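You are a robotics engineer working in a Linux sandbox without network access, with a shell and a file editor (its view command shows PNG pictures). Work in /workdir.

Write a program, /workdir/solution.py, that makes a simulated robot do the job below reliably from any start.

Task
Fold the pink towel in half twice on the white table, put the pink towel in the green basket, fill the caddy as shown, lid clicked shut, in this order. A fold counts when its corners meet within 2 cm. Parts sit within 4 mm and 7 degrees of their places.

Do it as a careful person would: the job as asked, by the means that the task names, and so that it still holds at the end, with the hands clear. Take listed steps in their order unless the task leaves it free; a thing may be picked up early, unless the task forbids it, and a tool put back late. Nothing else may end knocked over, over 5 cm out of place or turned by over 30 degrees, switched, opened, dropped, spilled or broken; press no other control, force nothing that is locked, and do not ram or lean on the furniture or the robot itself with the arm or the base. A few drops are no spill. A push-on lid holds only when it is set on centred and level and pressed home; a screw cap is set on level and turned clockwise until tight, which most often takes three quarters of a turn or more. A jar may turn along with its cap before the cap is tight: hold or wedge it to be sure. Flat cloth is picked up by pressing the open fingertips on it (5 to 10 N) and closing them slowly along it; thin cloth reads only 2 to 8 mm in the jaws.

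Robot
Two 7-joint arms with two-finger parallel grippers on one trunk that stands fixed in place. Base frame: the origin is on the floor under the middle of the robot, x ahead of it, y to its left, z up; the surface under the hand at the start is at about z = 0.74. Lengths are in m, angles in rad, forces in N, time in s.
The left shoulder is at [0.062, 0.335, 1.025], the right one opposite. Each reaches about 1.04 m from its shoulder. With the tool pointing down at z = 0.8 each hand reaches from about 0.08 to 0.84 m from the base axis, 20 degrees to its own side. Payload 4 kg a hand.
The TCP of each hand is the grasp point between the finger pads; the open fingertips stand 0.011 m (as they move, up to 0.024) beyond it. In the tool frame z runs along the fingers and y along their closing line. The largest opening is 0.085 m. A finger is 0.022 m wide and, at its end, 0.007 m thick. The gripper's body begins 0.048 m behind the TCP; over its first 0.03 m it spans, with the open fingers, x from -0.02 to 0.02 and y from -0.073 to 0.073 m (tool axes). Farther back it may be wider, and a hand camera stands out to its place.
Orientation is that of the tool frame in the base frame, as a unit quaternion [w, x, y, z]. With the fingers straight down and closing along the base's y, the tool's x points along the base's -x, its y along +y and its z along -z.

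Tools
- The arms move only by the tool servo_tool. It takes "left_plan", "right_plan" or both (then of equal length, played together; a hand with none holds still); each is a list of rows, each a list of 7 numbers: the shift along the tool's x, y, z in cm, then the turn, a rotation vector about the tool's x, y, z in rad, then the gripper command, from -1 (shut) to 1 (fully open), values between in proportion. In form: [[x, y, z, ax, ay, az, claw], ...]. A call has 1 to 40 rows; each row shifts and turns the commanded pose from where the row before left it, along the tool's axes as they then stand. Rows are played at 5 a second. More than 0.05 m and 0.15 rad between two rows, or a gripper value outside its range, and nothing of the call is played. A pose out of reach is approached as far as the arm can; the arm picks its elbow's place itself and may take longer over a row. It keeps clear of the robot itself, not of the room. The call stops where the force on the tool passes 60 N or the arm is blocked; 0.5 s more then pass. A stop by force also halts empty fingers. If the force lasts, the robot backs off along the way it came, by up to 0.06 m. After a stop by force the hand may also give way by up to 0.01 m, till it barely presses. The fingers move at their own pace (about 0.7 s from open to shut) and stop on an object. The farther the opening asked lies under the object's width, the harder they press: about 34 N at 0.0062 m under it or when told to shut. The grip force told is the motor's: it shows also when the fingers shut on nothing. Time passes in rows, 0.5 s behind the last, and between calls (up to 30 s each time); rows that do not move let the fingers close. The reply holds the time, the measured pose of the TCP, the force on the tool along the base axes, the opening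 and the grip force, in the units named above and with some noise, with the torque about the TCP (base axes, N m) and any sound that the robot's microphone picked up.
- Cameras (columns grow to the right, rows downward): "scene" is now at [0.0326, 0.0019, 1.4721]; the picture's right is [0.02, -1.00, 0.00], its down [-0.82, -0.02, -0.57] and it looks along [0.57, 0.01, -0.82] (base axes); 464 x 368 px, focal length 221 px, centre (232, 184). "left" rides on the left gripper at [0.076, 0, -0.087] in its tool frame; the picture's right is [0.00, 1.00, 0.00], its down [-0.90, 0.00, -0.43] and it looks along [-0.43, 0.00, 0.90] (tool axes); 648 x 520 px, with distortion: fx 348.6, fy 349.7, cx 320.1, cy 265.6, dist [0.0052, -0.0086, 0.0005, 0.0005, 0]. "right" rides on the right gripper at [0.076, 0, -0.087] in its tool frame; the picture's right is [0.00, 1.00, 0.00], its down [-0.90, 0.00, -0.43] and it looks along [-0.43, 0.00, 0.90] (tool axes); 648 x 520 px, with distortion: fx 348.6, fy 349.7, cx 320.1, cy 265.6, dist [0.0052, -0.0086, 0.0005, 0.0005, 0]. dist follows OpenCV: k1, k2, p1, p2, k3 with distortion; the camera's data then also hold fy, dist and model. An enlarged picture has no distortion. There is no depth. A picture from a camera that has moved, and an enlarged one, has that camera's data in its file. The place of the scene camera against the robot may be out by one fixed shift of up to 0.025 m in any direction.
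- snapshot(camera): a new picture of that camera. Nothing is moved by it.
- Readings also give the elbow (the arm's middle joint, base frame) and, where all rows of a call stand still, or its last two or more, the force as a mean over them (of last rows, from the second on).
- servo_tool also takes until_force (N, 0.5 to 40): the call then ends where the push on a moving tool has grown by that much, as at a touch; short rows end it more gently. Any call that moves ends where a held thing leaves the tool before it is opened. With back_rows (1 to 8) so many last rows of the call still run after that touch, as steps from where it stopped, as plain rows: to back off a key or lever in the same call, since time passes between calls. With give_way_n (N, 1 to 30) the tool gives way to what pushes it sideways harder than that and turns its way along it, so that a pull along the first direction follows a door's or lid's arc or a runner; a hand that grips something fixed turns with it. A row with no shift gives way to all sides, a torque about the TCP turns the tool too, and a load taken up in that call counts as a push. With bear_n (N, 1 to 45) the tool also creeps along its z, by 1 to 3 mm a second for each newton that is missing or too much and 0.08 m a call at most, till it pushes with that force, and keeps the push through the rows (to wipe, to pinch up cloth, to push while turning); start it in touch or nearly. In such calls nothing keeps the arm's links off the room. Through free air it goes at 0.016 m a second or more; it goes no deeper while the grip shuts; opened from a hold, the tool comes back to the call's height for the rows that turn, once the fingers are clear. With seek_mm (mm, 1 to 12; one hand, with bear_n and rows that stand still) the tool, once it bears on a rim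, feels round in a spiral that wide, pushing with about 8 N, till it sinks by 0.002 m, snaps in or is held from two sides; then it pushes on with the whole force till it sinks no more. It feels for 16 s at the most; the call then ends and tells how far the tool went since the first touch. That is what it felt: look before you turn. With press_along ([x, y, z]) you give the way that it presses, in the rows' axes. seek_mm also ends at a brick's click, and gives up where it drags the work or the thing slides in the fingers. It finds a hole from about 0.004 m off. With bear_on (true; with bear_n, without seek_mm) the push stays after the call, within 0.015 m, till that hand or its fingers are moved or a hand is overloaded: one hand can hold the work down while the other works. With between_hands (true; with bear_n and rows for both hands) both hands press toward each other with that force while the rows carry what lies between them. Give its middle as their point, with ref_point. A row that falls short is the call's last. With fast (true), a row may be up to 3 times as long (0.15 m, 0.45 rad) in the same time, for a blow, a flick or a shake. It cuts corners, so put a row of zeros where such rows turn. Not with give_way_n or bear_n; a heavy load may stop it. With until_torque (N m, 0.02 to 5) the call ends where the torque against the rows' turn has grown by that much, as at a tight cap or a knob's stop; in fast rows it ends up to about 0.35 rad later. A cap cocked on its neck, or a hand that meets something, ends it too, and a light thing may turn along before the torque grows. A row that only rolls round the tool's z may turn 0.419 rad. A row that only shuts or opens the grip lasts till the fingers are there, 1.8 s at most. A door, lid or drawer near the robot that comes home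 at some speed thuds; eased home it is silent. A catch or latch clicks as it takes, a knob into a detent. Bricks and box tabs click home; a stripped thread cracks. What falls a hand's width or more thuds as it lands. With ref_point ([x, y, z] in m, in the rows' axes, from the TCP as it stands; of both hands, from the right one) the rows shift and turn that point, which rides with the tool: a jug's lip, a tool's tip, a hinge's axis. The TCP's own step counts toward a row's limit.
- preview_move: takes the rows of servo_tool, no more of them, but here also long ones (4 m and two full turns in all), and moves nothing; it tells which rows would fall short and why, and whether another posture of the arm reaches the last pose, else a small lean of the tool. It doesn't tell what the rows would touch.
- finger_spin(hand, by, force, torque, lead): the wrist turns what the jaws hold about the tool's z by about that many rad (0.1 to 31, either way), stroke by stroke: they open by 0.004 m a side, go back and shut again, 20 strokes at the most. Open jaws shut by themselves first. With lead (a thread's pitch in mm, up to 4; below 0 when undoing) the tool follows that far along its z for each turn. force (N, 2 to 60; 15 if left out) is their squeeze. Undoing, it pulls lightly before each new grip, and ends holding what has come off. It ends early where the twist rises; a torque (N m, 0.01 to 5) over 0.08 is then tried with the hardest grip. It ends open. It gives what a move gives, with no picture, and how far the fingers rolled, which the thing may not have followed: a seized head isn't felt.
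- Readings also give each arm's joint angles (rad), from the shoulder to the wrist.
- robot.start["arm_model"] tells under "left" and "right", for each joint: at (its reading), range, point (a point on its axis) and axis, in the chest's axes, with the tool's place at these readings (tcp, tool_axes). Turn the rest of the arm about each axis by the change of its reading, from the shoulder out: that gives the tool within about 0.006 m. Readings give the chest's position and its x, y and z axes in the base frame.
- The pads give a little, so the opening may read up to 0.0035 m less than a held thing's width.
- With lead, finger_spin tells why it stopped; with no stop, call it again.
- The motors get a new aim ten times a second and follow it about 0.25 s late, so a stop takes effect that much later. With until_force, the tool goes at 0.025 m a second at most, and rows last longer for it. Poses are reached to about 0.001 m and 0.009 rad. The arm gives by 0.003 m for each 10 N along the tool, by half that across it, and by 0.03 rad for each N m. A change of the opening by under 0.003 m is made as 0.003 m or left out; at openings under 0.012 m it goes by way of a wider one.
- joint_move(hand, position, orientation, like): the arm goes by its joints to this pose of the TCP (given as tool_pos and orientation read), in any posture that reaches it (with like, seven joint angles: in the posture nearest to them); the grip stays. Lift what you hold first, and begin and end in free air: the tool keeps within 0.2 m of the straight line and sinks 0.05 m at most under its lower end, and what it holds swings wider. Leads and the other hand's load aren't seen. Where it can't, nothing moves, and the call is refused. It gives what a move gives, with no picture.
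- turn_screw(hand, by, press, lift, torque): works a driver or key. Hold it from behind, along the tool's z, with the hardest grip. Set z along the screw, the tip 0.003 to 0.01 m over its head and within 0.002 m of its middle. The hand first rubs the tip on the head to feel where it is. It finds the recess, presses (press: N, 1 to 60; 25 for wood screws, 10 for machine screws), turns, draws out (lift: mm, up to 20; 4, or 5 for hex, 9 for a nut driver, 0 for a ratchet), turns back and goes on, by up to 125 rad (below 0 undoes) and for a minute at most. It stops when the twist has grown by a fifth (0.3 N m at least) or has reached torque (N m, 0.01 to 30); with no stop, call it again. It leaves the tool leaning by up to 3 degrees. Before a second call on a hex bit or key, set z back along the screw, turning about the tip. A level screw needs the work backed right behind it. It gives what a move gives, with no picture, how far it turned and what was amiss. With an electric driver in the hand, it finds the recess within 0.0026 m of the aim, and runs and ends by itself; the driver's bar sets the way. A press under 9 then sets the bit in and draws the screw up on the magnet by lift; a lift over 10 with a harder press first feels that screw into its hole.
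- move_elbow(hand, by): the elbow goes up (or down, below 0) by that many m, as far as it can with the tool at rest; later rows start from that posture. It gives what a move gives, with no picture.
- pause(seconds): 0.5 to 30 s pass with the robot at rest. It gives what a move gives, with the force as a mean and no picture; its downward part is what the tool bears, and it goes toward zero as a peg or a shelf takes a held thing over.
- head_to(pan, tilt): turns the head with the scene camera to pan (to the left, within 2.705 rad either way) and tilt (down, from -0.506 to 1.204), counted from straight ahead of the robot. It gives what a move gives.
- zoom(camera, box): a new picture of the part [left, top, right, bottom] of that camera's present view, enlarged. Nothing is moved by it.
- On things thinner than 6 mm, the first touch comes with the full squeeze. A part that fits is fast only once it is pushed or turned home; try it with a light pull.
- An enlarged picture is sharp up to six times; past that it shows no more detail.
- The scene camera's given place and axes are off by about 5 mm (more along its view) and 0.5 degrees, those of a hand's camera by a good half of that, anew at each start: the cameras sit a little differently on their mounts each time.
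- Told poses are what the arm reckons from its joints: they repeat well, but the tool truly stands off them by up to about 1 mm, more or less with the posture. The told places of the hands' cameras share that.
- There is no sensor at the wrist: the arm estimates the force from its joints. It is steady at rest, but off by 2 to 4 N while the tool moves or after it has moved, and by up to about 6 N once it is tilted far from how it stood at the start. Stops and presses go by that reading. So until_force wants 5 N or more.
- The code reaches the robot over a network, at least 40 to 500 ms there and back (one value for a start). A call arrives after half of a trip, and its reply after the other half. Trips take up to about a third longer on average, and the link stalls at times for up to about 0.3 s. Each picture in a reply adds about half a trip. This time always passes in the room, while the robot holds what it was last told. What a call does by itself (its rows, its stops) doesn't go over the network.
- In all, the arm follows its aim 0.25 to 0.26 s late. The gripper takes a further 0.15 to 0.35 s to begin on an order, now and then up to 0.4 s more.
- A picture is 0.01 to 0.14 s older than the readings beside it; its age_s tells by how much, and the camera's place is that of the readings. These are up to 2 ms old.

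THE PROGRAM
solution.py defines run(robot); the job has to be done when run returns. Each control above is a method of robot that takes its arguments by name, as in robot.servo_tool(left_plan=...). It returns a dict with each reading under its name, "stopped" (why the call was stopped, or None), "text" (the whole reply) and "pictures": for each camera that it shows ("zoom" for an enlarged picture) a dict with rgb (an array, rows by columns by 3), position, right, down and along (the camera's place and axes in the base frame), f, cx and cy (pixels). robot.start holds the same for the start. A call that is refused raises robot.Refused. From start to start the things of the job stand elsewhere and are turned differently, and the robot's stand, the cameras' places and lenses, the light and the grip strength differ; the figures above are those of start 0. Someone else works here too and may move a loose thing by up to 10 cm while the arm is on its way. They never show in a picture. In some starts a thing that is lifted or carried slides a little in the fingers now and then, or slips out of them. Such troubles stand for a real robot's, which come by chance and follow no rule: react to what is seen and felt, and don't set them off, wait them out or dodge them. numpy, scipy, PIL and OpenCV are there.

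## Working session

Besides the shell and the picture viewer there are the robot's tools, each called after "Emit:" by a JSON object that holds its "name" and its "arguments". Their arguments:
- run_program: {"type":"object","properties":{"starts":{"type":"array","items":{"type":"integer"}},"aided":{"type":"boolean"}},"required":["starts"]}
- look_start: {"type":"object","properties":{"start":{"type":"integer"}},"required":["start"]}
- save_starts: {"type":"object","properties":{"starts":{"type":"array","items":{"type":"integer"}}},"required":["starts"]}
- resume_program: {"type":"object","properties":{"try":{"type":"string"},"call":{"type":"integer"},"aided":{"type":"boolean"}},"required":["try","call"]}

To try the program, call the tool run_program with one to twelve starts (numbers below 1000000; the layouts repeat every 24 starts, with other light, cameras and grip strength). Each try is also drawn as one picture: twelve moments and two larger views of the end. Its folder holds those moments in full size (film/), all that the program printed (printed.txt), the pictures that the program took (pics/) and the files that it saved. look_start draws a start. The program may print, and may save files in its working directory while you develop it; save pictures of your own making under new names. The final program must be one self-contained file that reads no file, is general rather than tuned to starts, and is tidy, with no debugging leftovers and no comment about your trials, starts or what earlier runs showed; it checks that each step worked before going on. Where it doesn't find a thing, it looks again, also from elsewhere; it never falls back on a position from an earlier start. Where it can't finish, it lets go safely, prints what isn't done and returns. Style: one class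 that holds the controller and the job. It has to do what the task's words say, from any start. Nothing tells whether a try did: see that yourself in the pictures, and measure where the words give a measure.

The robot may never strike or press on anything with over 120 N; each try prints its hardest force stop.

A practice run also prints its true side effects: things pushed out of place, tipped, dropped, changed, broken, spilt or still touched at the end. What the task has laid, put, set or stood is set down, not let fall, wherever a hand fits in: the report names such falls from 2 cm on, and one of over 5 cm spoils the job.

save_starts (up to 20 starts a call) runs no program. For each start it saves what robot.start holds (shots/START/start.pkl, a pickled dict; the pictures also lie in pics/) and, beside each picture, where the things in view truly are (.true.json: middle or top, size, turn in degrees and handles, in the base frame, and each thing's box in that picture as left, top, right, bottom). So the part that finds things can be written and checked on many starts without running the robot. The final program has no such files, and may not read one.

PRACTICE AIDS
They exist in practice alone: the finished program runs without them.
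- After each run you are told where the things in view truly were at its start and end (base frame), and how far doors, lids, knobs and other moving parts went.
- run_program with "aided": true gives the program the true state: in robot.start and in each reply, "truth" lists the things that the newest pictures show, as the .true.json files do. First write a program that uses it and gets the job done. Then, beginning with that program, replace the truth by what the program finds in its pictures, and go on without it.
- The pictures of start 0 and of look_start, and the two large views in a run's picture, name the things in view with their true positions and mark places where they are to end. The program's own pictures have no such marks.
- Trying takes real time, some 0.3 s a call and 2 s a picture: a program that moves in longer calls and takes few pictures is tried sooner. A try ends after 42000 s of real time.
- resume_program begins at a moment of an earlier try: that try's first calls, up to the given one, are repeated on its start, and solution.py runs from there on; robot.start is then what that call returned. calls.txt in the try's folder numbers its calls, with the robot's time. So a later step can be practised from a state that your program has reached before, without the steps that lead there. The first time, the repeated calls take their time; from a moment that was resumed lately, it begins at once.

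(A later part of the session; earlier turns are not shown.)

```bash
cd /workdir; cat src/a_head.py src/b1_view.py src/b4_cloth.py src/c_motion.py
```

```text
"""Folds the pink towel twice, puts it into the green basket and fills the wash caddy."""
import itertools
import math
import re
from types import SimpleNamespace

import cv2
import numpy as np
from scipy import ndimage, optimize
from scipy.spatial.transform import Rotation

HANDS = ("left", "right")
OTHER = {"left": "right", "right": "left"}
SIDE = {"left": 1.0, "right": -1.0}
UP = np.array([0.0, 0.0, 1.0])

# The robot.
FULL_OPENING = 0.085
WRIST_TO_TCP = 0.3095
UPPER_ARM = 0.4208
FOREARM = 0.3143
WRIST_SPAN = (0.25, 0.715)
WRIST_BEND = 1.98
WRIST_ROLL = 2.85
CAMERA_PLACE = np.array([0.076, 0.0, -0.087])
TRAVEL_Z = 0.99


def unit(v):
    v = np.asarray(v, float)
    return v / max(np.linalg.norm(v), 1e-12)


def wrap(angle, period=2 * math.pi):
    return (angle + period / 2) % period - period / 2


def heading(v):
    return math.atan2(v[1], v[0])


def way(angle):
    return np.array([math.cos(angle), math.sin(angle)])


def across(v):
    return np.array([-v[1], v[0]])


def at(xy, z):
    return np.array([xy[0], xy[1], z], float)


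def turn(vector):
    return Rotation.from_rotvec(vector).as_matrix()


def turn_vector(matrix):
    return Rotation.from_matrix(matrix).as_rotvec()


def tool_axes(yaw, lean=(0.0, 0.0)):
    """A downward tool whose camera stands out towards yaw; lean swings the fingers that way (rad)."""
    return turn([lean[1], -lean[0], 0]) @ turn([0, 0, yaw]) @ np.diag([1.0, -1.0, -1.0])


def yaw_and_lean(axes):
    lean = unit(axes[:2, 2]) * math.acos(np.clip(-axes[2, 2], -1, 1))
    return heading((turn([-lean[1], lean[0], 0]) @ axes)[:, 0]), lean


def claw(opening):
    return float(np.clip(2 * opening / FULL_OPENING - 1, -1, 1))


def camera_axes(picture):
    return np.array([picture["right"], picture["down"], picture["along"]], float)


def lens(picture):
    matrix = np.array([[picture["f"], 0, picture["cx"]], [0, picture.get("fy", picture["f"]), picture["cy"]], [0, 0, 1]])
    return matrix, np.array(picture.get("dist", [0.0] * 5), float)


def project(picture, points):
    """Pixels of points of the base frame; what lies behind the camera falls far outside the picture."""
    local = (np.asarray(points, float) - picture["position"]) @ camera_axes(picture).T
    matrix, (k1, k2, p1, p2, k3) = lens(picture)
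    x, y = (np.clip(local[..., i] / np.maximum(local[..., 2], 1e-4), -2, 2) for i in (0, 1))
    r2 = x * x + y * y
    radial = 1 + r2 * (k1 + r2 * (k2 + r2 * k3))
    x, y = (x * radial + 2 * p1 * x * y + p2 * (r2 + 2 * x * x), y * radial + p1 * (r2 + 2 * y * y) + 2 * p2 * x * y)
    pixels = np.stack([x * matrix[0, 0] + matrix[0, 2], y * matrix[1, 1] + matrix[1, 2]], -1)
    pixels[(local[..., 2] < 0.01) | (r2 > 3)] = -1e4
    return pixels


def rays(picture, pixels):
    flat = cv2.undistortPoints(np.asarray(pixels, float).reshape(-1, 1, 2), *lens(picture)).reshape(-1, 2)
    return np.column_stack([flat, np.ones(len(flat))]) @ camera_axes(picture)


def on_plane(picture, pixels, z):
    lines = rays(picture, pixels)
    return picture["position"] + lines * ((z - picture["position"][2]) / np.minimum(lines[:, 2], -1e-3))[:, None]


def sample(image, pixels, outside=0):
    """The image's values at pixels (rows by columns by 2)."""
    pixels = np.asarray(pixels, np.float32)
    return cv2.remap(image, pixels[..., 0], pixels[..., 1], cv2.INTER_LINEAR, borderValue=(outside,) * 3)


def patches(picture, colour, middle, half, z, cell=0.001):
    """The outlines of a colour's patches on a level, largest first, each with whether its points are true edges."""
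    grid = lattice(middle, half, cell)
    mask = cv2.GaussianBlur(laid_out(picture, tint(picture, colour), grid, z), (0, 0), 0.001 / cell) > 0.5
    seen = cv2.erode(np.uint8(laid_out(picture, picture["open"], grid, z) > 0.99), np.ones((5, 5)), borderValue=0)
    disc = cv2.getStructuringElement(cv2.MORPH_ELLIPSE, (int(0.004 / cell) | 1,) * 2)
    mask = cv2.morphologyEx(cv2.morphologyEx(np.uint8(mask), cv2.MORPH_CLOSE, disc), cv2.MORPH_OPEN, disc)
    rings = sorted(cv2.findContours(mask, cv2.RETR_EXTERNAL, cv2.CHAIN_APPROX_NONE)[0], key=cv2.contourArea, reverse=True)
    return [(grid[ring[:, 0, 1], ring[:, 0, 0]], seen[ring[:, 0, 1], ring[:, 0, 0]] > 0)
            for ring in rings if cv2.contourArea(ring) * cell ** 2 > 0.001]


def area(outline):
    return cv2.contourArea(np.float32(outline))


def bounding_box(outline):
    """The middle of the smallest rectangle round an outline, its size along about x and about y, and its yaw."""
    corners = cv2.boxPoints(cv2.minAreaRect(np.float32(outline * 1000))) / 1000
    yaw = wrap(heading(corners[1] - corners[0]), math.pi / 2)
    return corners.mean(0).astype(float), np.ptp(corners @ turn([0, 0, yaw])[:2, :2], axis=0), yaw


def corners_of(outline, seen, arm=0.036):
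    """An outline's outer corners: the tip, the way inward, the angle, and how far its sides are from straight."""
    run = np.concatenate([[0], np.cumsum(np.linalg.norm(np.diff(outline[::3], axis=0), axis=1))])
    along = np.arange(0, run[-1], 0.002)
    points = np.column_stack([np.interp(along, run, values) for values in outline[::3].T])
    seen = np.interp(along, run, seen[::3]) > 0.99
    count = int(arm / 0.002)
    before, after = np.roll(points, count, 0) - points, np.roll(points, -count, 0) - points
    sense = np.sign(cv2.contourArea(np.float32(points), True))
    angles = np.arctan2(sense * (after[:, 0] * before[:, 1] - after[:, 1] * before[:, 0]),
                        np.sum(before * after, 1)) % (2 * math.pi)
    found = []
    for i in np.flatnonzero((angles <= ndimage.minimum_filter1d(angles, count | 1, mode="wrap")) & (angles < 2.4)):
        if not seen[(i + np.arange(-count * 2 // 3, count * 2 // 3)) % len(points)].all():
            continue
        sides = [points[(i + k * np.arange(3, count + 1)) % len(points)] for k in (-1, 1)]
        middles = [side.mean(0) for side in sides]
        ways = [np.linalg.svd(side - middle)[2][0] for side, middle in zip(sides, middles)]
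        ways = [line * np.sign(line @ (middle - points[i])) for line, middle in zip(ways, middles)]
        tip = middles[0] + ways[0] * np.linalg.lstsq(np.column_stack([ways[0], -ways[1]]), middles[1] - middles[0],
                                                     rcond=None)[0][0]
        blunt = np.linalg.norm(tip - points[i])
        found.append(SimpleNamespace(
            tip=points[i] + unit(tip - points[i]) * min(blunt, 0.004), inward=unit(ways[0] + ways[1]),
            angle=math.acos(np.clip(ways[0] @ ways[1], -1, 1)),
            flaw=max(np.std((side - middle) @ across(line)) for side, middle, line in zip(sides, middles, ways))
            + 0.2 * max(blunt - 0.004, 0)))
    return found


def towel_in(picture, middle, half, z=CLOTH_Z):
    """The towel's outline near a place and its corners."""
    found = patches(picture, "pink", middle, half, z)
    found = [patch for patch in found if area(patch[0]) > 0.2 * area(found[0][0])]
    return (found[0][0] if found else None), [corner for patch in found for corner in corners_of(*patch)]


def crease(picture, start, end):
    """How plainly a line shows on the cloth between two places, as the edge of an upper layer does."""
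    side = across(unit(end - start))
    strip = np.linspace(start, end, 30)[:, None] + np.arange(-0.02, 0.02, 0.001)[:, None] * side
    light = laid_out(picture, np.log(picture["smooth"].mean(2) + 20), strip, CLOTH_Z + 0.005)
    cloth = ndimage.minimum_filter1d(laid_out(picture, tint(picture, "pink"), strip, CLOTH_Z + 0.005), 7) > 0.5
    return np.median(np.max(cloth * ndimage.gaussian_filter(light, (1, 1.2), order=(0, 2)), 1))


def border(picture, start, end, reach, z):
    """The towel's straight edge near the line from start to end, with the cloth on its right: two points, or None."""
    along = unit(end - start)
    points = []
    for outline, seen in patches(picture, "pink", (start + end) / 2, math.dist(start, end) / 2 + reach + 0.02, z):
        tangents = (np.roll(outline, 4, 0) - np.roll(outline, -4, 0)) * np.sign(cv2.contourArea(np.float32(outline), True))
        share, aside = (outline - start) @ along / math.dist(start, end), (outline - start) @ across(along)
        keep = seen & (np.abs(share - 0.5) < 0.5) & (np.abs(aside) < reach)
        points += list(np.column_stack([share, aside])[keep & (tangents @ along > 0.85 * np.linalg.norm(tangents, axis=1))])
    if len(points) < 20:
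        return None
    share, aside = np.transpose(points)
    fit = optimize.least_squares(lambda ends: np.append(np.interp(share, [0, 1], ends) - aside, 0.05 * np.diff(ends)),
                                 [np.median(aside)] * 2, loss="cauchy", f_scale=0.002)
    return np.array([start, end]) + np.outer(fit.x, across(along))


def rectangle_in(picture, near, size, z):
    """The middle and yaw of a rectangle of that size, fitted mainly to the towel's far part; and how far the two differ."""
    def outside(values, points):
        return (np.abs((points - values[:2]) @ turn([0, 0, values[2]])[:2, :2]) - size / 2).max(-1)

    found = patches(picture, "pink", near, 0.3, z)
    if not found:
        raise RuntimeError("the towel is not to be seen")
    middle, _, yaw = bounding_box(found[0][0])
    values, points = [*middle, yaw], found[0][0][found[0][1]]
    weights = np.where((points - middle) @ way(yaw) > 0.1 * size[0], 1, 0.05)
    for scale in (0.01, 0.002):
        values = optimize.least_squares(lambda values: np.sqrt(weights * np.log1p((outside(values, points) / scale) ** 2)),
                                        values).x
    grid = lattice(middle, size.max(), 0.002)
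    seen, inside = laid_out(picture, picture["open"], grid, z) > 0.99, outside(values, grid) < 0
    cloth = laid_out(picture, tint(picture, "pink"), grid, z) > 0.5
    return values, np.sum(seen & (cloth ^ inside)) / np.sum(seen & inside)


def corner_at(corners, number):
    return SimpleNamespace(tip=corners[number], inward=unit(sum(unit(corners[number - k] - corners[number]) for k in (1, 3))))


def columns(points):
    """Points, thinned out, with those that lie under them."""
    points = np.unique(np.round(points / 0.002), axis=0) * 0.002
    points = points[np.append(np.diff(points[:, :2], axis=0).any(1), True)]
    return np.vstack([points - drop * UP for drop in np.arange(0, points[:, 2].max() - TABLE_Z, 0.015)])


def room(place, axes, opening, points):
    """How far the gripper in a pose, with its camera and wrist, is from points."""
    x, y, z = ((points - place) @ axes).T
    inner, tip = opening / 2, fingertip(opening)
    tiers = [(-0.0115, 0.0115, inner + 0.0145, tip), (-0.014, 0.014, inner + 0.03, tip - 0.04),
             (-0.02, 0.02, inner + 0.04, -0.048), (-0.04, 0.1, 0.04, -0.07), (-0.07, 0.09, 0.05, -0.12)]
    return min(np.maximum.reduce([back - x, x - front, np.abs(y) - side, z - end]).min()
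               for back, front, side, end in tiers)


class Job:
    """The controller of both arms and the job that they do. A step that didn't work raises RuntimeError."""

    def __init__(self, robot):
        self.robot = robot
        self.state = dict(robot.start)
        self.opening = {hand: FULL_OPENING for hand in HANDS}
        self.shoulder = {hand: np.array([0.06, 0.33 * SIDE[hand], self.state["chest position"][2]]) for hand in HANDS}
        self.mount = {hand: np.zeros(6) for hand in HANDS}
        self.scene = self.view = prepared(robot.start["pictures"]["scene"])
        self.scene_shift, self.scene_errors = np.zeros(2), []
        self.basket = self.tray = self.caddy = self.lane = self.caddy_spot = self.stack = None
        self.loose, self.filled, self.heard = {}, [], ""
        self.facing = {hand: 0.0 for hand in HANDS}
        self.bite = {hand: 0.0 for hand in HANDS}

    # ------------------------------------------------------------------ motion

    def call(self, name, **arguments):
        reply = getattr(self.robot, name)(**arguments)
        self.state.update(reply)
        self.heard += str(reply.get("heard", ""))
        return reply

    def pose(self, hand):
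        w, x, y, z = self.state[hand + "_orientation"]
        return np.array(self.state[hand + "_tool_pos"]), Rotation.from_quat([x, y, z, w]).as_matrix()

    def gap(self, hand):
        return self.state[hand + "_opening"]

    def tips(self, hand):
        return placed(self.pose(hand), [0, 0, fingertip(self.gap(hand))])

    def posture(self, hand, place, axes):
        """The joint angles that come nearest to a pose with the elbow up, and how far it is out of reach."""
        wrist = place - WRIST_TO_TCP * axes[:, 2] - self.shoulder[hand]
        span, outward = np.linalg.norm(wrist), unit(wrist[:2])
        bend = math.acos(np.clip((span ** 2 - UPPER_ARM ** 2 - FOREARM ** 2) / (2 * UPPER_ARM * FOREARM), -1, 1))
        lift = math.acos(wrist[2] / span) - math.atan2(FOREARM * math.sin(bend), UPPER_ARM + FOREARM * math.cos(bend))
        forearm = at(outward * math.sin(lift + bend), math.cos(lift + bend))
        yaw, lean = yaw_and_lean(axes)
        angles = [-SIDE[hand] * heading(wrist), lift, 0.0, bend, 0.0, math.pi - lift - bend - lean @ outward,
                  -SIDE[hand] * wrap(yaw - heading(wrist))]
        return angles, max(span - WRIST_SPAN[1], WRIST_SPAN[0] - span,
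                           0.2 * (math.acos(forearm @ axes[:, 2]) - WRIST_BEND))

    def roll(self, hand, place, axes):
        """How far the last joint is from the middle of its range in a pose."""
        return -SIDE[hand] * self.posture(hand, place, axes)[0][6]

    def reaching(self, hand, tips, yaw, lean=(0.0, 0.0), opening=0.0, along=None):
        """A waypoint with the fingertips at a place, leant no more than the arm needs to get there."""
        along = unit((tips - self.shoulder[hand])[:2]) if along is None else along
        options = []
        for extra in sorted(np.arange(-0.8, 0.81, 0.025), key=abs):
            axes = tool_axes(yaw, lean + extra * along)
            place = tips - fingertip(opening) * axes[:, 2]
            options.append((self.posture(hand, place, axes)[1], (place, axes, opening)))
            if options[-1][0] <= 0:
                break
        return min(options, key=lambda option: option[0])[1]

    def leg(self, hand, start, goal, roll):
        """Poses between two poses, as a function of 0..1, turning the way that the wrist allows."""
        (yaw0, lean0), (yaw1, lean1) = yaw_and_lean(start[1]), yaw_and_lean(goal[1])
        swing = wrap(yaw1 - yaw0)
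        end_roll = roll + swing + wrap(self.roll(hand, *goal) - self.roll(hand, *start) - swing)
        if abs(end_roll) > math.pi and abs(swing) > 0.5:
            swing -= math.copysign(2 * math.pi, end_roll)
            end_roll = wrap(end_roll)

        def between(s):
            return (start[0] + s * (goal[0] - start[0]), tool_axes(yaw0 + s * swing, lean0 + s * (lean1 - lean0)))

        return between, math.hypot(swing, np.linalg.norm(lean1 - lean0)), end_roll

    def rows(self, paths, step):
        """Each hand's servo rows through its waypoints, the waypoint that each row is bound for, and the last places."""
        plans, bound = {hand: [] for hand in paths}, []
        now = {hand: (*self.pose(hand), self.opening[hand]) for hand in paths}
        roll = {hand: -SIDE[hand] * self.state[hand + "_joint angles"][6] for hand in paths}
        for number, waypoints in enumerate(zip(*paths.values())):
            legs, count = {}, 1
            for hand, waypoint in zip(paths, waypoints):
                goal = [old if new is None else new for old, new in zip(now[hand], waypoint)]
                between, angle, roll[hand] = self.leg(hand, now[hand][:2], goal[:2], roll[hand])
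                count = max(count, math.ceil(np.linalg.norm(goal[0] - now[hand][0]) / step), math.ceil(angle / 0.14))
                legs[hand] = between, now[hand][2], goal[2]
                now[hand] = goal
            bound += [number] * count
            for hand, (between, first, last) in legs.items():
                for i in range(count):
                    (place, axes), (next_place, next_axes) = between(i / count), between((i + 1) / count)
                    plans[hand].append([*(100 * axes.T @ (next_place - place)), *turn_vector(axes.T @ next_axes),
                                        claw(first + (last - first) * (i + 1) / count)])
        return plans, bound, {hand: goal[0] for hand, goal in now.items()}

    def follow(self, paths, step=0.04, rest=0, resumes=6, **options):
        """Leads the hands through their waypoints (place, axes, opening; None keeps a value); tells of a stop.

        A stop for a thing that left the tool doesn't count while the fingers still have something between them.
        """
        plans, bound, ends = self.rows(paths, step)
        for plan in plans.values():
            plan += [[0.0] * 6 + plan[-1][6:]] * rest
        for first in range(0, len(bound) + rest, 40):
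            part = {hand: np.array(plan[first:first + 40]).tolist() for hand, plan in plans.items()}
            reply = self.call("servo_tool", **{hand + "_plan": plan for hand, plan in part.items()}, **options)
            row = re.search(r"row (\d+)", reply["stopped"] or "")
            row = max(int(row[1]) - 1, 0) if row else -1
            for hand, plan in part.items():
                self.opening[hand] = (plan[min(row, len(plan) - 1)][6] + 1) / 2 * FULL_OPENING
            if reply["stopped"] or "out of reach" in reply["text"]:
                break
        if resumes and "left the tool" in (reply["stopped"] or "") and min(map(self.gap, paths)) > HELD_GAP:
            number = bound[min(first + max(row, 0), len(bound) - 1)]
            return self.follow({hand: path[number:] for hand, path in paths.items()}, step, rest, resumes - 1, **options)
        short = any(np.linalg.norm(self.pose(hand)[0] - ends[hand]) > 0.025 for hand in paths)
        if "left" in paths:
            self.tuck_elbow("left")
        return reply["stopped"] or ("a hand fell short" if short else None)

    def tuck_elbow(self, hand):
        """Brings an elbow that has wandered outward back up."""
        wrist = placed(self.pose(hand), [0, 0, -WRIST_TO_TCP]) - self.shoulder[hand]
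        elbow = np.array(self.state[hand + "_elbow"]) - self.shoulder[hand]
        if SIDE[hand] * elbow[:2] @ across(unit(wrist[:2])) > 0.04 and SIDE[hand] * elbow[1] > 0.01:
            self.call("move_elbow", hand=hand, by=0.05)

    def move(self, hand, place=None, axes=None, opening=None, **options):
        return self.follow({hand: [(place, axes, opening)]}, **options)

    def shift(self, hand, by, **options):
        return self.move(hand, self.pose(hand)[0] + by, **options)

    def rise(self, *hands):
        """Takes the hands straight up to the height at which they travel."""
        if any(self.tips(hand)[2] < TRAVEL_Z - 0.02 for hand in hands):
            self.follow({hand: [self.reaching(hand, at(self.tips(hand), max(self.tips(hand)[2], TRAVEL_Z)),
                                              *yaw_and_lean(self.pose(hand)[1]), self.opening[hand])]
                         for hand in hands}, step=0.048)

    def swing(self, hand, place, axes, opening=None):
        """Takes an empty hand up and by its joints over a pose, which also puts its elbow up."""
        self.rise(hand)
        tips = place + fingertip(self.opening[hand]) * axes[:, 2]
        place, axes, _ = self.reaching(hand, at(tips, max(tips[2], TRAVEL_Z)), *yaw_and_lean(axes), self.opening[hand])
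        x, y, z, w = Rotation.from_matrix(axes).as_quat()
        try:
            self.call("joint_move", hand=hand, position=place.tolist(), orientation=[float(v) for v in (w, x, y, z)],
                      like=[float(v) for v in self.posture(hand, place, axes)[0]])
        except self.robot.Refused:
            self.move(hand, place, axes)
        if opening is not None and abs(opening - self.opening[hand]) > 0.001:
            self.move(hand, opening=opening)

    def park(self, *hands):
        """Takes empty hands out of the scene camera's view of the table's middle."""
        self.rise(*hands)
        for hand in hands:
            aside = -0.33 if hand == "right" else 0.3 if self.basket is None else np.clip(self.basket[0][1], 0.25, 0.5)
            if np.linalg.norm(self.pose(hand)[0] - [0.38, aside, 1.08]) > 0.02:
                self.swing(hand, np.array([0.38, aside, 1.08]), tool_axes(0))
```

```bash
cd /workdir; cat src/d_look.py src/g_whole.py src/z_run.py; cat dev/dbg.py dev/tw.py dev/t3.py dev/h11.py dev/h6.py
```

```text
    # ------------------------------------------------------------------ looking

    def picture(self, hand):
        """A new picture of a hand's camera, in which the fingers count as hiding."""
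        picture = prepared(remounted(self.call("snapshot", camera=hand)["pictures"][hand], self.mount[hand]))
        return hidden(picture, [placed(self.pose(hand), body) for body in fingers(self.gap(hand))], 5)

    def look(self, hand, target, distance, yaw, pitch=0.25):
        """A picture of a place from above, which shows it just over the fingers."""
        axes = tool_axes(yaw, pitch * way(yaw))
        tips = target - axes @ (CAMERA_PLACE + distance * np.array([-0.3, 0, 0.954]) - [0, 0, fingertip(FULL_OPENING)])
        place, axes, opening = self.reaching(hand, tips, yaw, pitch * way(yaw), FULL_OPENING)
        self.swing(hand, place, axes, opening)
        if np.linalg.norm(place - self.pose(hand)[0]) > 0.01:
            self.move(hand, place, axes)
        return self.picture(hand)

    def turn_head(self, target):
        sight = at(target, TABLE_Z) - self.scene["position"]
        self.call("head_to", pan=heading(sight), tilt=min(math.atan2(-sight[2], np.linalg.norm(sight[:2])), 1.2))
        self.scene = prepared(self.call("snapshot", camera="scene")["pictures"]["scene"])

    def overview(self, middle, half):
        """An enlarged picture of the scene camera round a place on the table."""
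        target = at(middle - self.scene_shift, TABLE_Z)
        size = np.array(self.scene["open"].shape[::-1])
        reach = size * min(self.scene["f"] * half / np.linalg.norm(target - self.scene["position"]) / size[1], 0.5)
        centre = np.clip(project(self.scene, [target])[0], reach, size - reach)
        zoom = self.call("zoom", camera="scene", box=[*map(float, centre - reach), *map(float, centre + reach)])
        picture = prepared(zoom["pictures"]["zoom"])
        return {**picture, "position": picture["position"] + at(self.scene_shift, 0)}

    def sight(self, colour, middle, half, least):
        """About where the largest patch of a colour lies; the head turns further till it sees one, then a hand looks."""
        for aside in (0.0, 0.3, -0.3, None):
            if aside is None:
                picture = self.look("left" if middle[1] > 0.1 else "right", at(middle, TABLE_Z), 0.5, 0.0)
            else:
                self.turn_head(middle + [0, aside])
                picture = self.overview(middle, max(half))
            found = patches(picture, colour, middle, half, TABLE_Z + 0.02, 0.003)
            if found and area(found[0][0]) > least:
                return bounding_box(found[0][0])[0]
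        raise RuntimeError(f"nothing {colour} is to be seen on the table")

    def find_basket(self, near):
        """Notes the middle, size and yaw of the basket's rim."""
        for yaw in (0.0, -0.7, 0.7, 0.0):
            found = patches(self.look("left", at(near, RIM_Z), 0.4, yaw), "green", near, 0.3, RIM_Z, 0.002)
            if found:
                near, size, _ = self.basket = bounding_box(found[0][0])
                if size.min() > 0.19 and found[0][1].mean() > 0.8:
                    return
        raise RuntimeError("the green basket is not to be found")

    def find_parts(self, keys, near, half):
        """Notes where parts stand near a place, looking from more sides while one is missing."""
        pictures, missing = [], list(keys)
        for yaws in ((0.0, 1.2), (-1.2,), (0.6,)):
            pictures += [self.look("right", at(near, TRAY_Z + 0.03), 0.4, yaw) for yaw in yaws]
            for key in list(missing):
                pose, belief = find_part(PARTS[key], pictures, near, half)
                if belief > 0.25:
                    self.loose[key] = (pose[0], self.tray[1]) if self.tray and PARTS[key].nestle else pose
                    missing.remove(key)
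            if not missing:
                break
        return missing

    def survey(self):
        """Finds the basket, the tray and the parts, and the lane between them in which the towel is folded."""
        self.park(*HANDS)
        near = self.sight("green", np.array([0.5, 0.25]), (0.3, 0.6), 0.01)
        dish = self.sight("blue", near - [0.04, 0.6], (0.15, 0.4), 0.0012)
        self.find_basket(near)
        if "dish" in self.find_parts(PARTS, dish + [0.095, -0.02], (0.17, 0.24)):
            raise RuntimeError("the soap dish is not to be found")
        yaw = wrap(heading(self.loose["dish"][1][:, 0]) + math.pi / 2, math.pi) - math.pi / 2
        self.tray = standing(placed(standing(self.loose["dish"][0], 0, yaw), at(-DISH_ON_TRAY, 0)), TABLE_Z, yaw)
        self.mark_lane()
        self.caddy_spot = np.array([max(self.lane.front + 0.07, 0.41), self.tray[0][1] - 0.34])
        self.turn_head(self.lane.middle)

    def mark_lane(self):
        middle, size, yaw = self.basket
        rim = placed(standing(middle, 0, yaw), block((-size[0] / 2, size[0] / 2), [-size[1] / 2], [0]))
        edge = placed(self.tray, block([-TRAY[0] / 2], (-TRAY[1] / 2, TRAY[1] / 6), [0]))
        left, right = rim[:, 1].min(), edge[:, 1].max()
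        front = max(middle[0] - size[0] / 2, 0.29)
        self.lane = SimpleNamespace(left=left, right=right, front=front,
                                    middle=np.array([front + 0.15, max(left - 0.2, (left + right) / 2 - 0.012)]))

    # ------------------------------------------------------------------ the whole job

    def hands_free(self):
        """Lowers whatever a hand still holds till it rests, lets go and takes the hands up."""
        for hand in HANDS:
            if self.holds(hand):
                self.shift(hand, (CLOTH_Z + 0.02 - self.tips(hand)[2]) * UP, step=0.005, until_force=8)
            if self.opening[hand] == 0:
                self.move(hand, opening=min(self.gap(hand) + 0.03, FULL_OPENING), rest=1)
        self.rise(*HANDS)

    def do_towel(self, todo):
        slid = self.clear_lane()
        try:
            self.fold_and_stow()
            del todo[:2]
        finally:
            self.hands_free()
            if slid > 0.03:
                self.slide_basket(-slid)

    def work(self):
        todo = ["fold the towel", "put the towel in the basket"] + [f"set in the {part.name}" for part in PARTS.values()]
        try:
            self.survey()
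            self.do_towel(todo)
            self.park("left")
            self.measure_caddy()
            self.find_parts(PARTS, self.tray[0][:2], (0.2, 0.26))
            for key in PARTS:
                self.fill(key)
                del todo[0]
        except (RuntimeError, self.robot.Refused) as failure:
            print(f"Stopped, because {failure}. Not done: {', '.join(todo)}.")
        self.hands_free()
def run(robot):
    Job(robot).work()


import os, time, pickle, sys, traceback
LAYOUTS=np.array([[0.473, 0.22, 0.521, -0.319], [0.479, 0.34, 0.529, -0.356], [0.424, 0.423, 0.453, -0.273], [0.515, 0.506, 0.549, -0.132], [0.473, 0.264, 0.532, -0.273], [0.392, 0.378, 0.427, -0.282], [0.507, 0.388, 0.559, -0.274], [0.416, 0.31, 0.47, -0.32], [0.522, 0.251, 0.573, -0.357], [0.505, 0.333, 0.561, -0.355], [0.456, 0.418, 0.503, -0.248], [0.463, 0.36, 0.52, -0.316], [0.409, 0.326, 0.462, -0.325], [0.516, 0.428, 0.586, -0.244], [0.489, 0.419, 0.509, -0.261], [0.416, 0.336, 0.494, -0.355], [0.527, 0.295, 0.544, -0.336], [0.41, 0.602, 0.479, -0.041], [0.526, 0.603, 0.554, 0.016], [0.451, 0.39, 0.517, -0.307], [0.462, 0.342, 0.523, -0.31], [0.527, 0.315, 0.56, -0.353], [0.53, 0.296, 0.573, -0.362], [0.386, 0.478, 0.422, -0.144]])

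NAMES={'dish':'blue soap dish','soap':'yellow soap','lid':'soap dish lid','mug':'red tooth mug','tube':'toothpaste tube','comb':'wooden comb','brush':'orange toothbrush','caddy':'wash caddy'}
HT={'dish':.0195,'soap':.027,'lid':.023,'mug':.088,'tube':.124,'comb':.15,'brush':.178,'caddy':.036}
def fmt(v):
    if isinstance(v,SimpleNamespace): return '<'+' '.join(k+'='+fmt(x) for k,x in vars(v).items() if k in('tip','angle','flaw','inward','space','neighbour'))+'>'
    if isinstance(v,dict): return '{'+' '.join('%s:%s'%(k,fmt(x)) for k,x in list(v.items())[:4])+'}' if 'rgb' not in v else 'pic'
    if isinstance(v,(list,tuple)): return '('+' '.join(fmt(x) for x in v[:5])+')'
    if isinstance(v,np.ndarray): return '['+' '.join('%.4g'%round(x,4) for x in v.ravel())+']' if v.size<=6 else 'A'
    if isinstance(v,float): return '%.4g'%v
    return 'f' if callable(v) else str(v)
class Dev(Job):
    def __init__(s,robot):
        s.t0=time.time(); s.calls=0; s.logf=open('log.txt','w'); s.depth=0; s.known={}; s.state=dict(robot.start)
        if 'scene' not in robot.start.get('pictures',{}): robot.start['pictures']=robot.snapshot(camera='scene')['pictures']; s.calls=1
        super().__init__(robot); s.note(robot.start)
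        for h in HANDS:
            if s.state[h+'_opening']<0.083: s.opening[h]=0. if s.state[h+'_gripper_force']>3 else s.state[h+'_opening']
        try:
            v=[*s.known['green basket']['centre'][:2],*s.known['grey toiletries tray']['centre'][:2]]; s.layout=int(np.argmin(np.linalg.norm(LAYOUTS-v,axis=1)))
        except KeyError: s.layout=-1
    def note(s,r):
        for t in r.get('truth') or []:
            if 'centre' in t: s.known[t['name']]={**t,'call':s.calls}
    def log(s,*a):
        print('[%d %.0fs r%.0f]'%(s.calls,s.state['time'],time.time()-s.t0),' '*s.depth,*[fmt(x) for x in a],file=s.logf,flush=True)
    def T(s,key):
        t=s.known.get(NAMES.get(key,key)); return t if t and t['call']>=s.calls-1 else None
    def err(s,key,pose):
        t=s.T(key)
        if t is None or pose is None: return 'n/a'
        c=placed(pose,[0,-0.0025*(key=='brush'),HT[key]/2])
        return 'err%s yaw%.0f tilt%.1f/%d'%(fmt(((c-t['centre'])*1000).round(1)),math.degrees(wrap(heading(pose[1][:,0])-math.radians(t['yaw']),math.pi)),math.degrees(math.acos(min(pose[1][2,2],1))),t['tilt'])
    def call(s,name,**k):
        s.calls+=1; r=super().call(name,**k); s.note(r)
        if name in ('snapshot','zoom'):
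            f=sys._getframe(1)
            while f.f_code.co_name in('picture','look','overview','wrapped','<listcomp>','<dictcomp>','see_towel'): f=f.f_back
            p=r['pictures']['zoom' if name=='zoom' else k['camera']]; os.makedirs('my',exist_ok=True); n='my/%03d_%s'%(s.calls,f.f_code.co_name)
            cv2.imwrite(n+'.png',p['rgb'][:,:,::-1]); pickle.dump(({a:v for a,v in p.items() if a!='rgb'},r.get('truth'),{h:s.pose(h) for h in HANDS},k['camera']),open(n+'.pkl','wb'))
            t=s.T('pink towel')
            if t and not s.filled and s.caddy is None and t['call']==s.calls: s.log('TOWEL',' '.join(fmt(np.array(c)) for c in t['own_corners']),'open',t.get('lies_open'),'top',t.get('top_z'),'SPREAD',max(math.dist(a[:2],b[:2]) for a in t['own_corners'] for b in t['own_corners']))
        else:
            with open('moves.pkl','ab') as f: pickle.dump((s.calls,name,k,None,{a:b for a,b in r.items() if a not in ('pictures','truth')}),f)
        extra=[l for l in r['text'].split('\n') if not l.startswith(('left_','right_','chest','head','time','taken','left joints allow','right joints allow','stops so far','hardest press')) and 'cx and cy' not in l]
        if extra: s.log('>',name,' | '.join(e[:110] for e in extra))
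        return r
    def snap(s,tag=None):
        if s.lane is not None: s.overview(s.lane.middle,0.3)
def traced(name,after=None):
    f=getattr(Job,name)
    def wrapped(s,*a,**k):
        if not after: s.log(name,*[x for x in a if not isinstance(x,tuple)])
        s.depth+=1
        try: r=f(s,*a,**k)
        except Exception as e: s.depth-=1; s.log('!!',name,repr(e)); raise
        s.depth-=1
        if after: s.log(name,*after(s,r,*a,**k))
        return r
    setattr(Dev,name,wrapped)
for n in 'survey clear_lane set_aside move_caddy pick insert press_lid fill lift_towel opposite_corner lift_by hang_anew spread_out hang_and_lay put_in_basket slide_basket hands_free let_go'.split(): traced(n)
traced('find_basket',lambda s,r,*a:(s.basket,s.T('green basket') and s.T('green basket')['centre']))
traced('mark_lane',lambda s,r:(s.lane.left,s.lane.right,s.lane.front,s.lane.middle))
traced('find_parts',lambda s,r,*a:('missing',r,'; '.join(k+' '+s.err(k,p) for k,p in s.loose.items())))
traced('seen',lambda s,r,key,*a:(key,s.err(key,r)))
traced('best_grip',lambda s,r,key:(key,r))
traced('close_in',lambda s,r,key,a:(key,a,'->',r,s.tips('right')))
traced('still_there',lambda s,r,key,p,b:(key,r,s.err(key,p)))
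traced('measure_caddy',lambda s,r:(s.err('caddy',s.caddy),s.mount['right']*1000))
traced('in_hand',lambda s,r,key,h:(key,'held',r[0][0],'same' if r[0] is h else '','gap',s.gap('right'),s.err(key,composed(s.pose('right'),r[0])),'| caddy',s.err('caddy',s.caddy),'| foot',composed(s.pose('right'),r[0])[0][2]-TABLE_Z))
traced('check_seat',lambda s,r,key,b:(key,s.err(key,seated(PARTS[key],s.caddy))))
traced('take_corners',lambda s,r,c,*a,**k:('gaps',[s.gap(h) for h in c],'bite',[s.bite[h] for h in c],'shift',s.scene_shift))
traced('seen_anew',lambda s,r,h,c,z:(h,c.tip,'->',r))
traced('gather',lambda s,r,hands,w:([s.gap(h) for h in hands],[s.tips(h) for h in hands]))
traced('carry',lambda s,r,w,*a:([s.gap(h) for h in w[0]],[s.tips(h) for h in w[0]]))
traced('near_corners',lambda s,r,*a:(r,))
traced('trail',lambda s,r,l:(l,'true',np.sort(np.linalg.norm(np.array(s.known['pink towel']['own_corners'])-s.tips('left'),axis=1)).round(3)))
traced('upper_corner',lambda s,r:(r,))
traced('rectangle',lambda s,r,*a:(list(r),'sides',np.linalg.norm(r-np.roll(r,1,0),axis=1)))
traced('check_corners',lambda s,r,*a:(r,))
def guarded(s,f):
    try: f()
    except Exception as e: s.log('END',traceback.format_exc()); print('END',repr(e))
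def K(s): return np.array(s.known['pink towel']['own_corners'])
def name_corners(s):
    c=K(s); o=np.argsort(-c[:,1]); l=sorted(o[:2],key=lambda i:c[i,2]); pair={0:1,1:0,2:3,3:2}
    s.ids=[l[0],l[1],pair[l[1]],pair[l[0]]]
def spread(c): return max(math.dist(a[:2],b[:2]) for a in c for b in c)
def report(s,tag):
    c=K(s)[s.ids]
    if tag=='fold1': s.log('##',tag,'D-A',((c[1]-c[0])*1000).round(),'C-B',((c[2]-c[3])*1000).round(),'AB %.0f'%(1000*math.dist(c[0],c[3])))
    else: s.log('##',tag,'A',c[0],'D C B',*[((x-c[0])*1000).round() for x in c[1:]],'spread %.0f'%(1000*spread(c)))
    return c
RUN=int(os.getcwd().split('/')[-1].split('_')[0]) if os.getcwd().split('/')[-1][:3].isdigit() else 0
def state9(s):
    s.lane=SimpleNamespace(left=.2035,right=-.205,front=.395,middle=np.array([.545,.0335])); s.basket=(np.array([.505,.336]),np.array([.218,.247]),.07); s.scene_shift=np.array([.003,.006])
def framed(s,tag,inward):
    c=K(s)[s.ids]; R=turn([0,0,-inward])[:2,:2]
    s.log('##',tag,'A',c[0],'(in,left) D C B',*[(np.append(R@(x-c[0])[:2],x[2]-c[0][2])*1000).round() for x in c[1:]],'spread %.0f'%(1000*spread(c)))
def state0(s):
    s.lane=SimpleNamespace(left=.1814,right=-.1678,front=.3682,middle=np.array([.5182,-.0052])); s.basket=(np.array([.4766,.3131]),np.array([.2167,.2461]),-.083); s.scene_shift=np.array([-0.021,0.002])
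    s.bite={h:0.016 for h in HANDS}
def peek(s,target,yaw,elev,dist,lean=0.0):
    """camera on the side yaw of the target"""
    axes=tool_axes(yaw,-lean*way(yaw)); cam=target+dist*at(math.cos(elev)*way(yaw),math.sin(elev))
    tips=cam-axes@(CAMERA_PLACE-[0,0,fingertip(FULL_OPENING)])
    w=s.reaching('left',tips,yaw,-lean*way(yaw),FULL_OPENING)
    if s.tips('left')[2]<0.95 and abs(wrap(yaw_and_lean(s.pose('left')[1])[0]-yaw))<1.2: s.move('left',*w)
    else: s.swing('left',*w); s.move('left',*w)
    place,axes=s.pose('left'); d=(target-place)@axes-CAMERA_PLACE; z=d@[-0.43,0,0.9]
    u,v=320+349*d[1]/z,265+349*(d@[-0.9,0,-0.43])/z; u,v=np.clip(u,120,528),np.clip(v,96,424)
    s.call('zoom',camera='left',box=[float(u-120),float(v-96),float(u+120),float(v+96)])
def rect_err(s,r,tag):
    c=K(s); s.log('##',tag,'seen-true',*[((min(r,key=lambda p:math.dist(p,x[:2]))-x[:2])*1000).round() for x in c[s.ids]],'sides',(np.linalg.norm(r-np.roll(r,1,0),axis=1)*1000).round())
def name_flat(s):
    c=K(s); o=np.argsort(c[:,0]); l=max(o[:2],key=lambda i:c[i,1]); s.ids=[l,3-l,3-(l^1),l^1]   # A near left (inner), D far left (outer), C far right (outer), B near right
    s.log('## flat',*c[s.ids])
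def state21(s):
    s.lane=SimpleNamespace(left=.1797,right=-.23,front=.4163,middle=np.array([.5663,-.0203])); s.basket=(np.array([.525,.3171]),np.array([.2175,.2466]),.1419); s.scene_shift=np.array([-0.0141,0.0079])
    s.bite={h:0.016 for h in HANDS}
def stacked(s,tag,yaw):
    """offsets in the stack's frame (x toward the open edge, y toward the second crease)"""
    c=K(s)[s.ids]; R=turn([0,0,-yaw])[:2,:2]; v=[np.append(R@(x-c[0])[:2],x[2]-c[0][2])*1000 for x in c]
    s.log('##',tag,'yaw %.0f'%math.degrees(yaw),'A',c[0],'D C B',*[x.round() for x in v[1:]],'C-B',(v[2]-v[3])[:2].round(),'spread %.0f'%(1000*spread(c)))
def watch_folds(s,peeks=True):
    rect,fold,check=s.rectangle,s.fold,s.check_corners
    def rect2(middle,shape):
        r=None
        try: r=rect(middle,shape)
        finally:
            if shape is OPEN: name_flat(s)
            elif shape is HALVED: report(s,'fold1')
            else: stacked(s,'fold2',0.33 if r is None else heading(r[2]-r[1]))
        rect_err(s,r,'rect'); return r
    def check2(c,limit):
        try: c=check(c,limit)
        finally:
            if c.tip[1]>s.lane.left: stacked(s,'basket',heading(c.inward)-0.75*math.pi)
        if peeks:
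            out=heading(-c.inward); t=at(c.tip+0.008*c.inward,0.755)
            peek(s,t,-math.pi/2,1.55,0.2)
            for yaw,elev,dist in ((out,0.85,0.2),): peek(s,t,yaw,elev,dist,0.25)
        return c
    s.rectangle=rect2; s.check_corners=check2
def run(robot):
    s=Dev(robot); state21(s); watch_folds(s)
    guarded(s,s.fold_twice)
def run(robot):
    s=Dev(robot); s.log('layout',s.layout); watch_folds(s)
    again=s.hang_anew; opp=s.lift_towel; twice=s.fold_twice
    def timed(f):
        def g(*a,**k):
            if s.state['time']>LIMIT: raise SystemError('enough')
            return f(*a,**k)
        return g
    def twice2():
        twice(); raise RuntimeError('next sample')
    s.hang_anew=timed(again); s.lift_towel=timed(opp); s.fold_twice=twice2
    guarded(s,s.work)
LIMIT=680
def run(robot):
    s=Dev(robot); s.log('layout',s.layout)
    n=[0]; again=s.hang_anew; put=s.put_in_basket
    def limited(*a):
        n[0]+=1
        if n[0]>2: raise SystemError('enough')
        return again(*a)
    def put2(shape):
        put(shape); s.look('left',at(s.basket[0],0.76),0.3,0.0); s.park('left'); s.overview(s.basket[0],0.17)
    s.hang_anew=limited; s.put_in_basket=put2
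    guarded(s,s.work)
    if s.caddy is not None:
        s.look('right',s.caddy[0]+0.05*UP,0.35,0.0)
        for key in s.filled: s.log('FINAL',key,s.err(key,seated(PARTS[key],s.caddy)))
```

```bash
cd /workdir; ls runs | tail -40
```

```text
046_start17
046_start18
046_start3
046_start6
046_start8
047_start9
048_start9
049_start9
050_start9
051_start0
052_start0
053_start0
054_start0
054_start10
054_start12
054_start17
054_start18
054_start21
054_start3
054_start6
055_start9
056_start0
057_start0
058_start0
059_start0
060_start0
061_start0
062_start0
063_start0
064_start0
065_start0
066_start0
066_start12
066_start18
066_start21
066_start23
066_start3
066_start5
066_start8
067_start21
```

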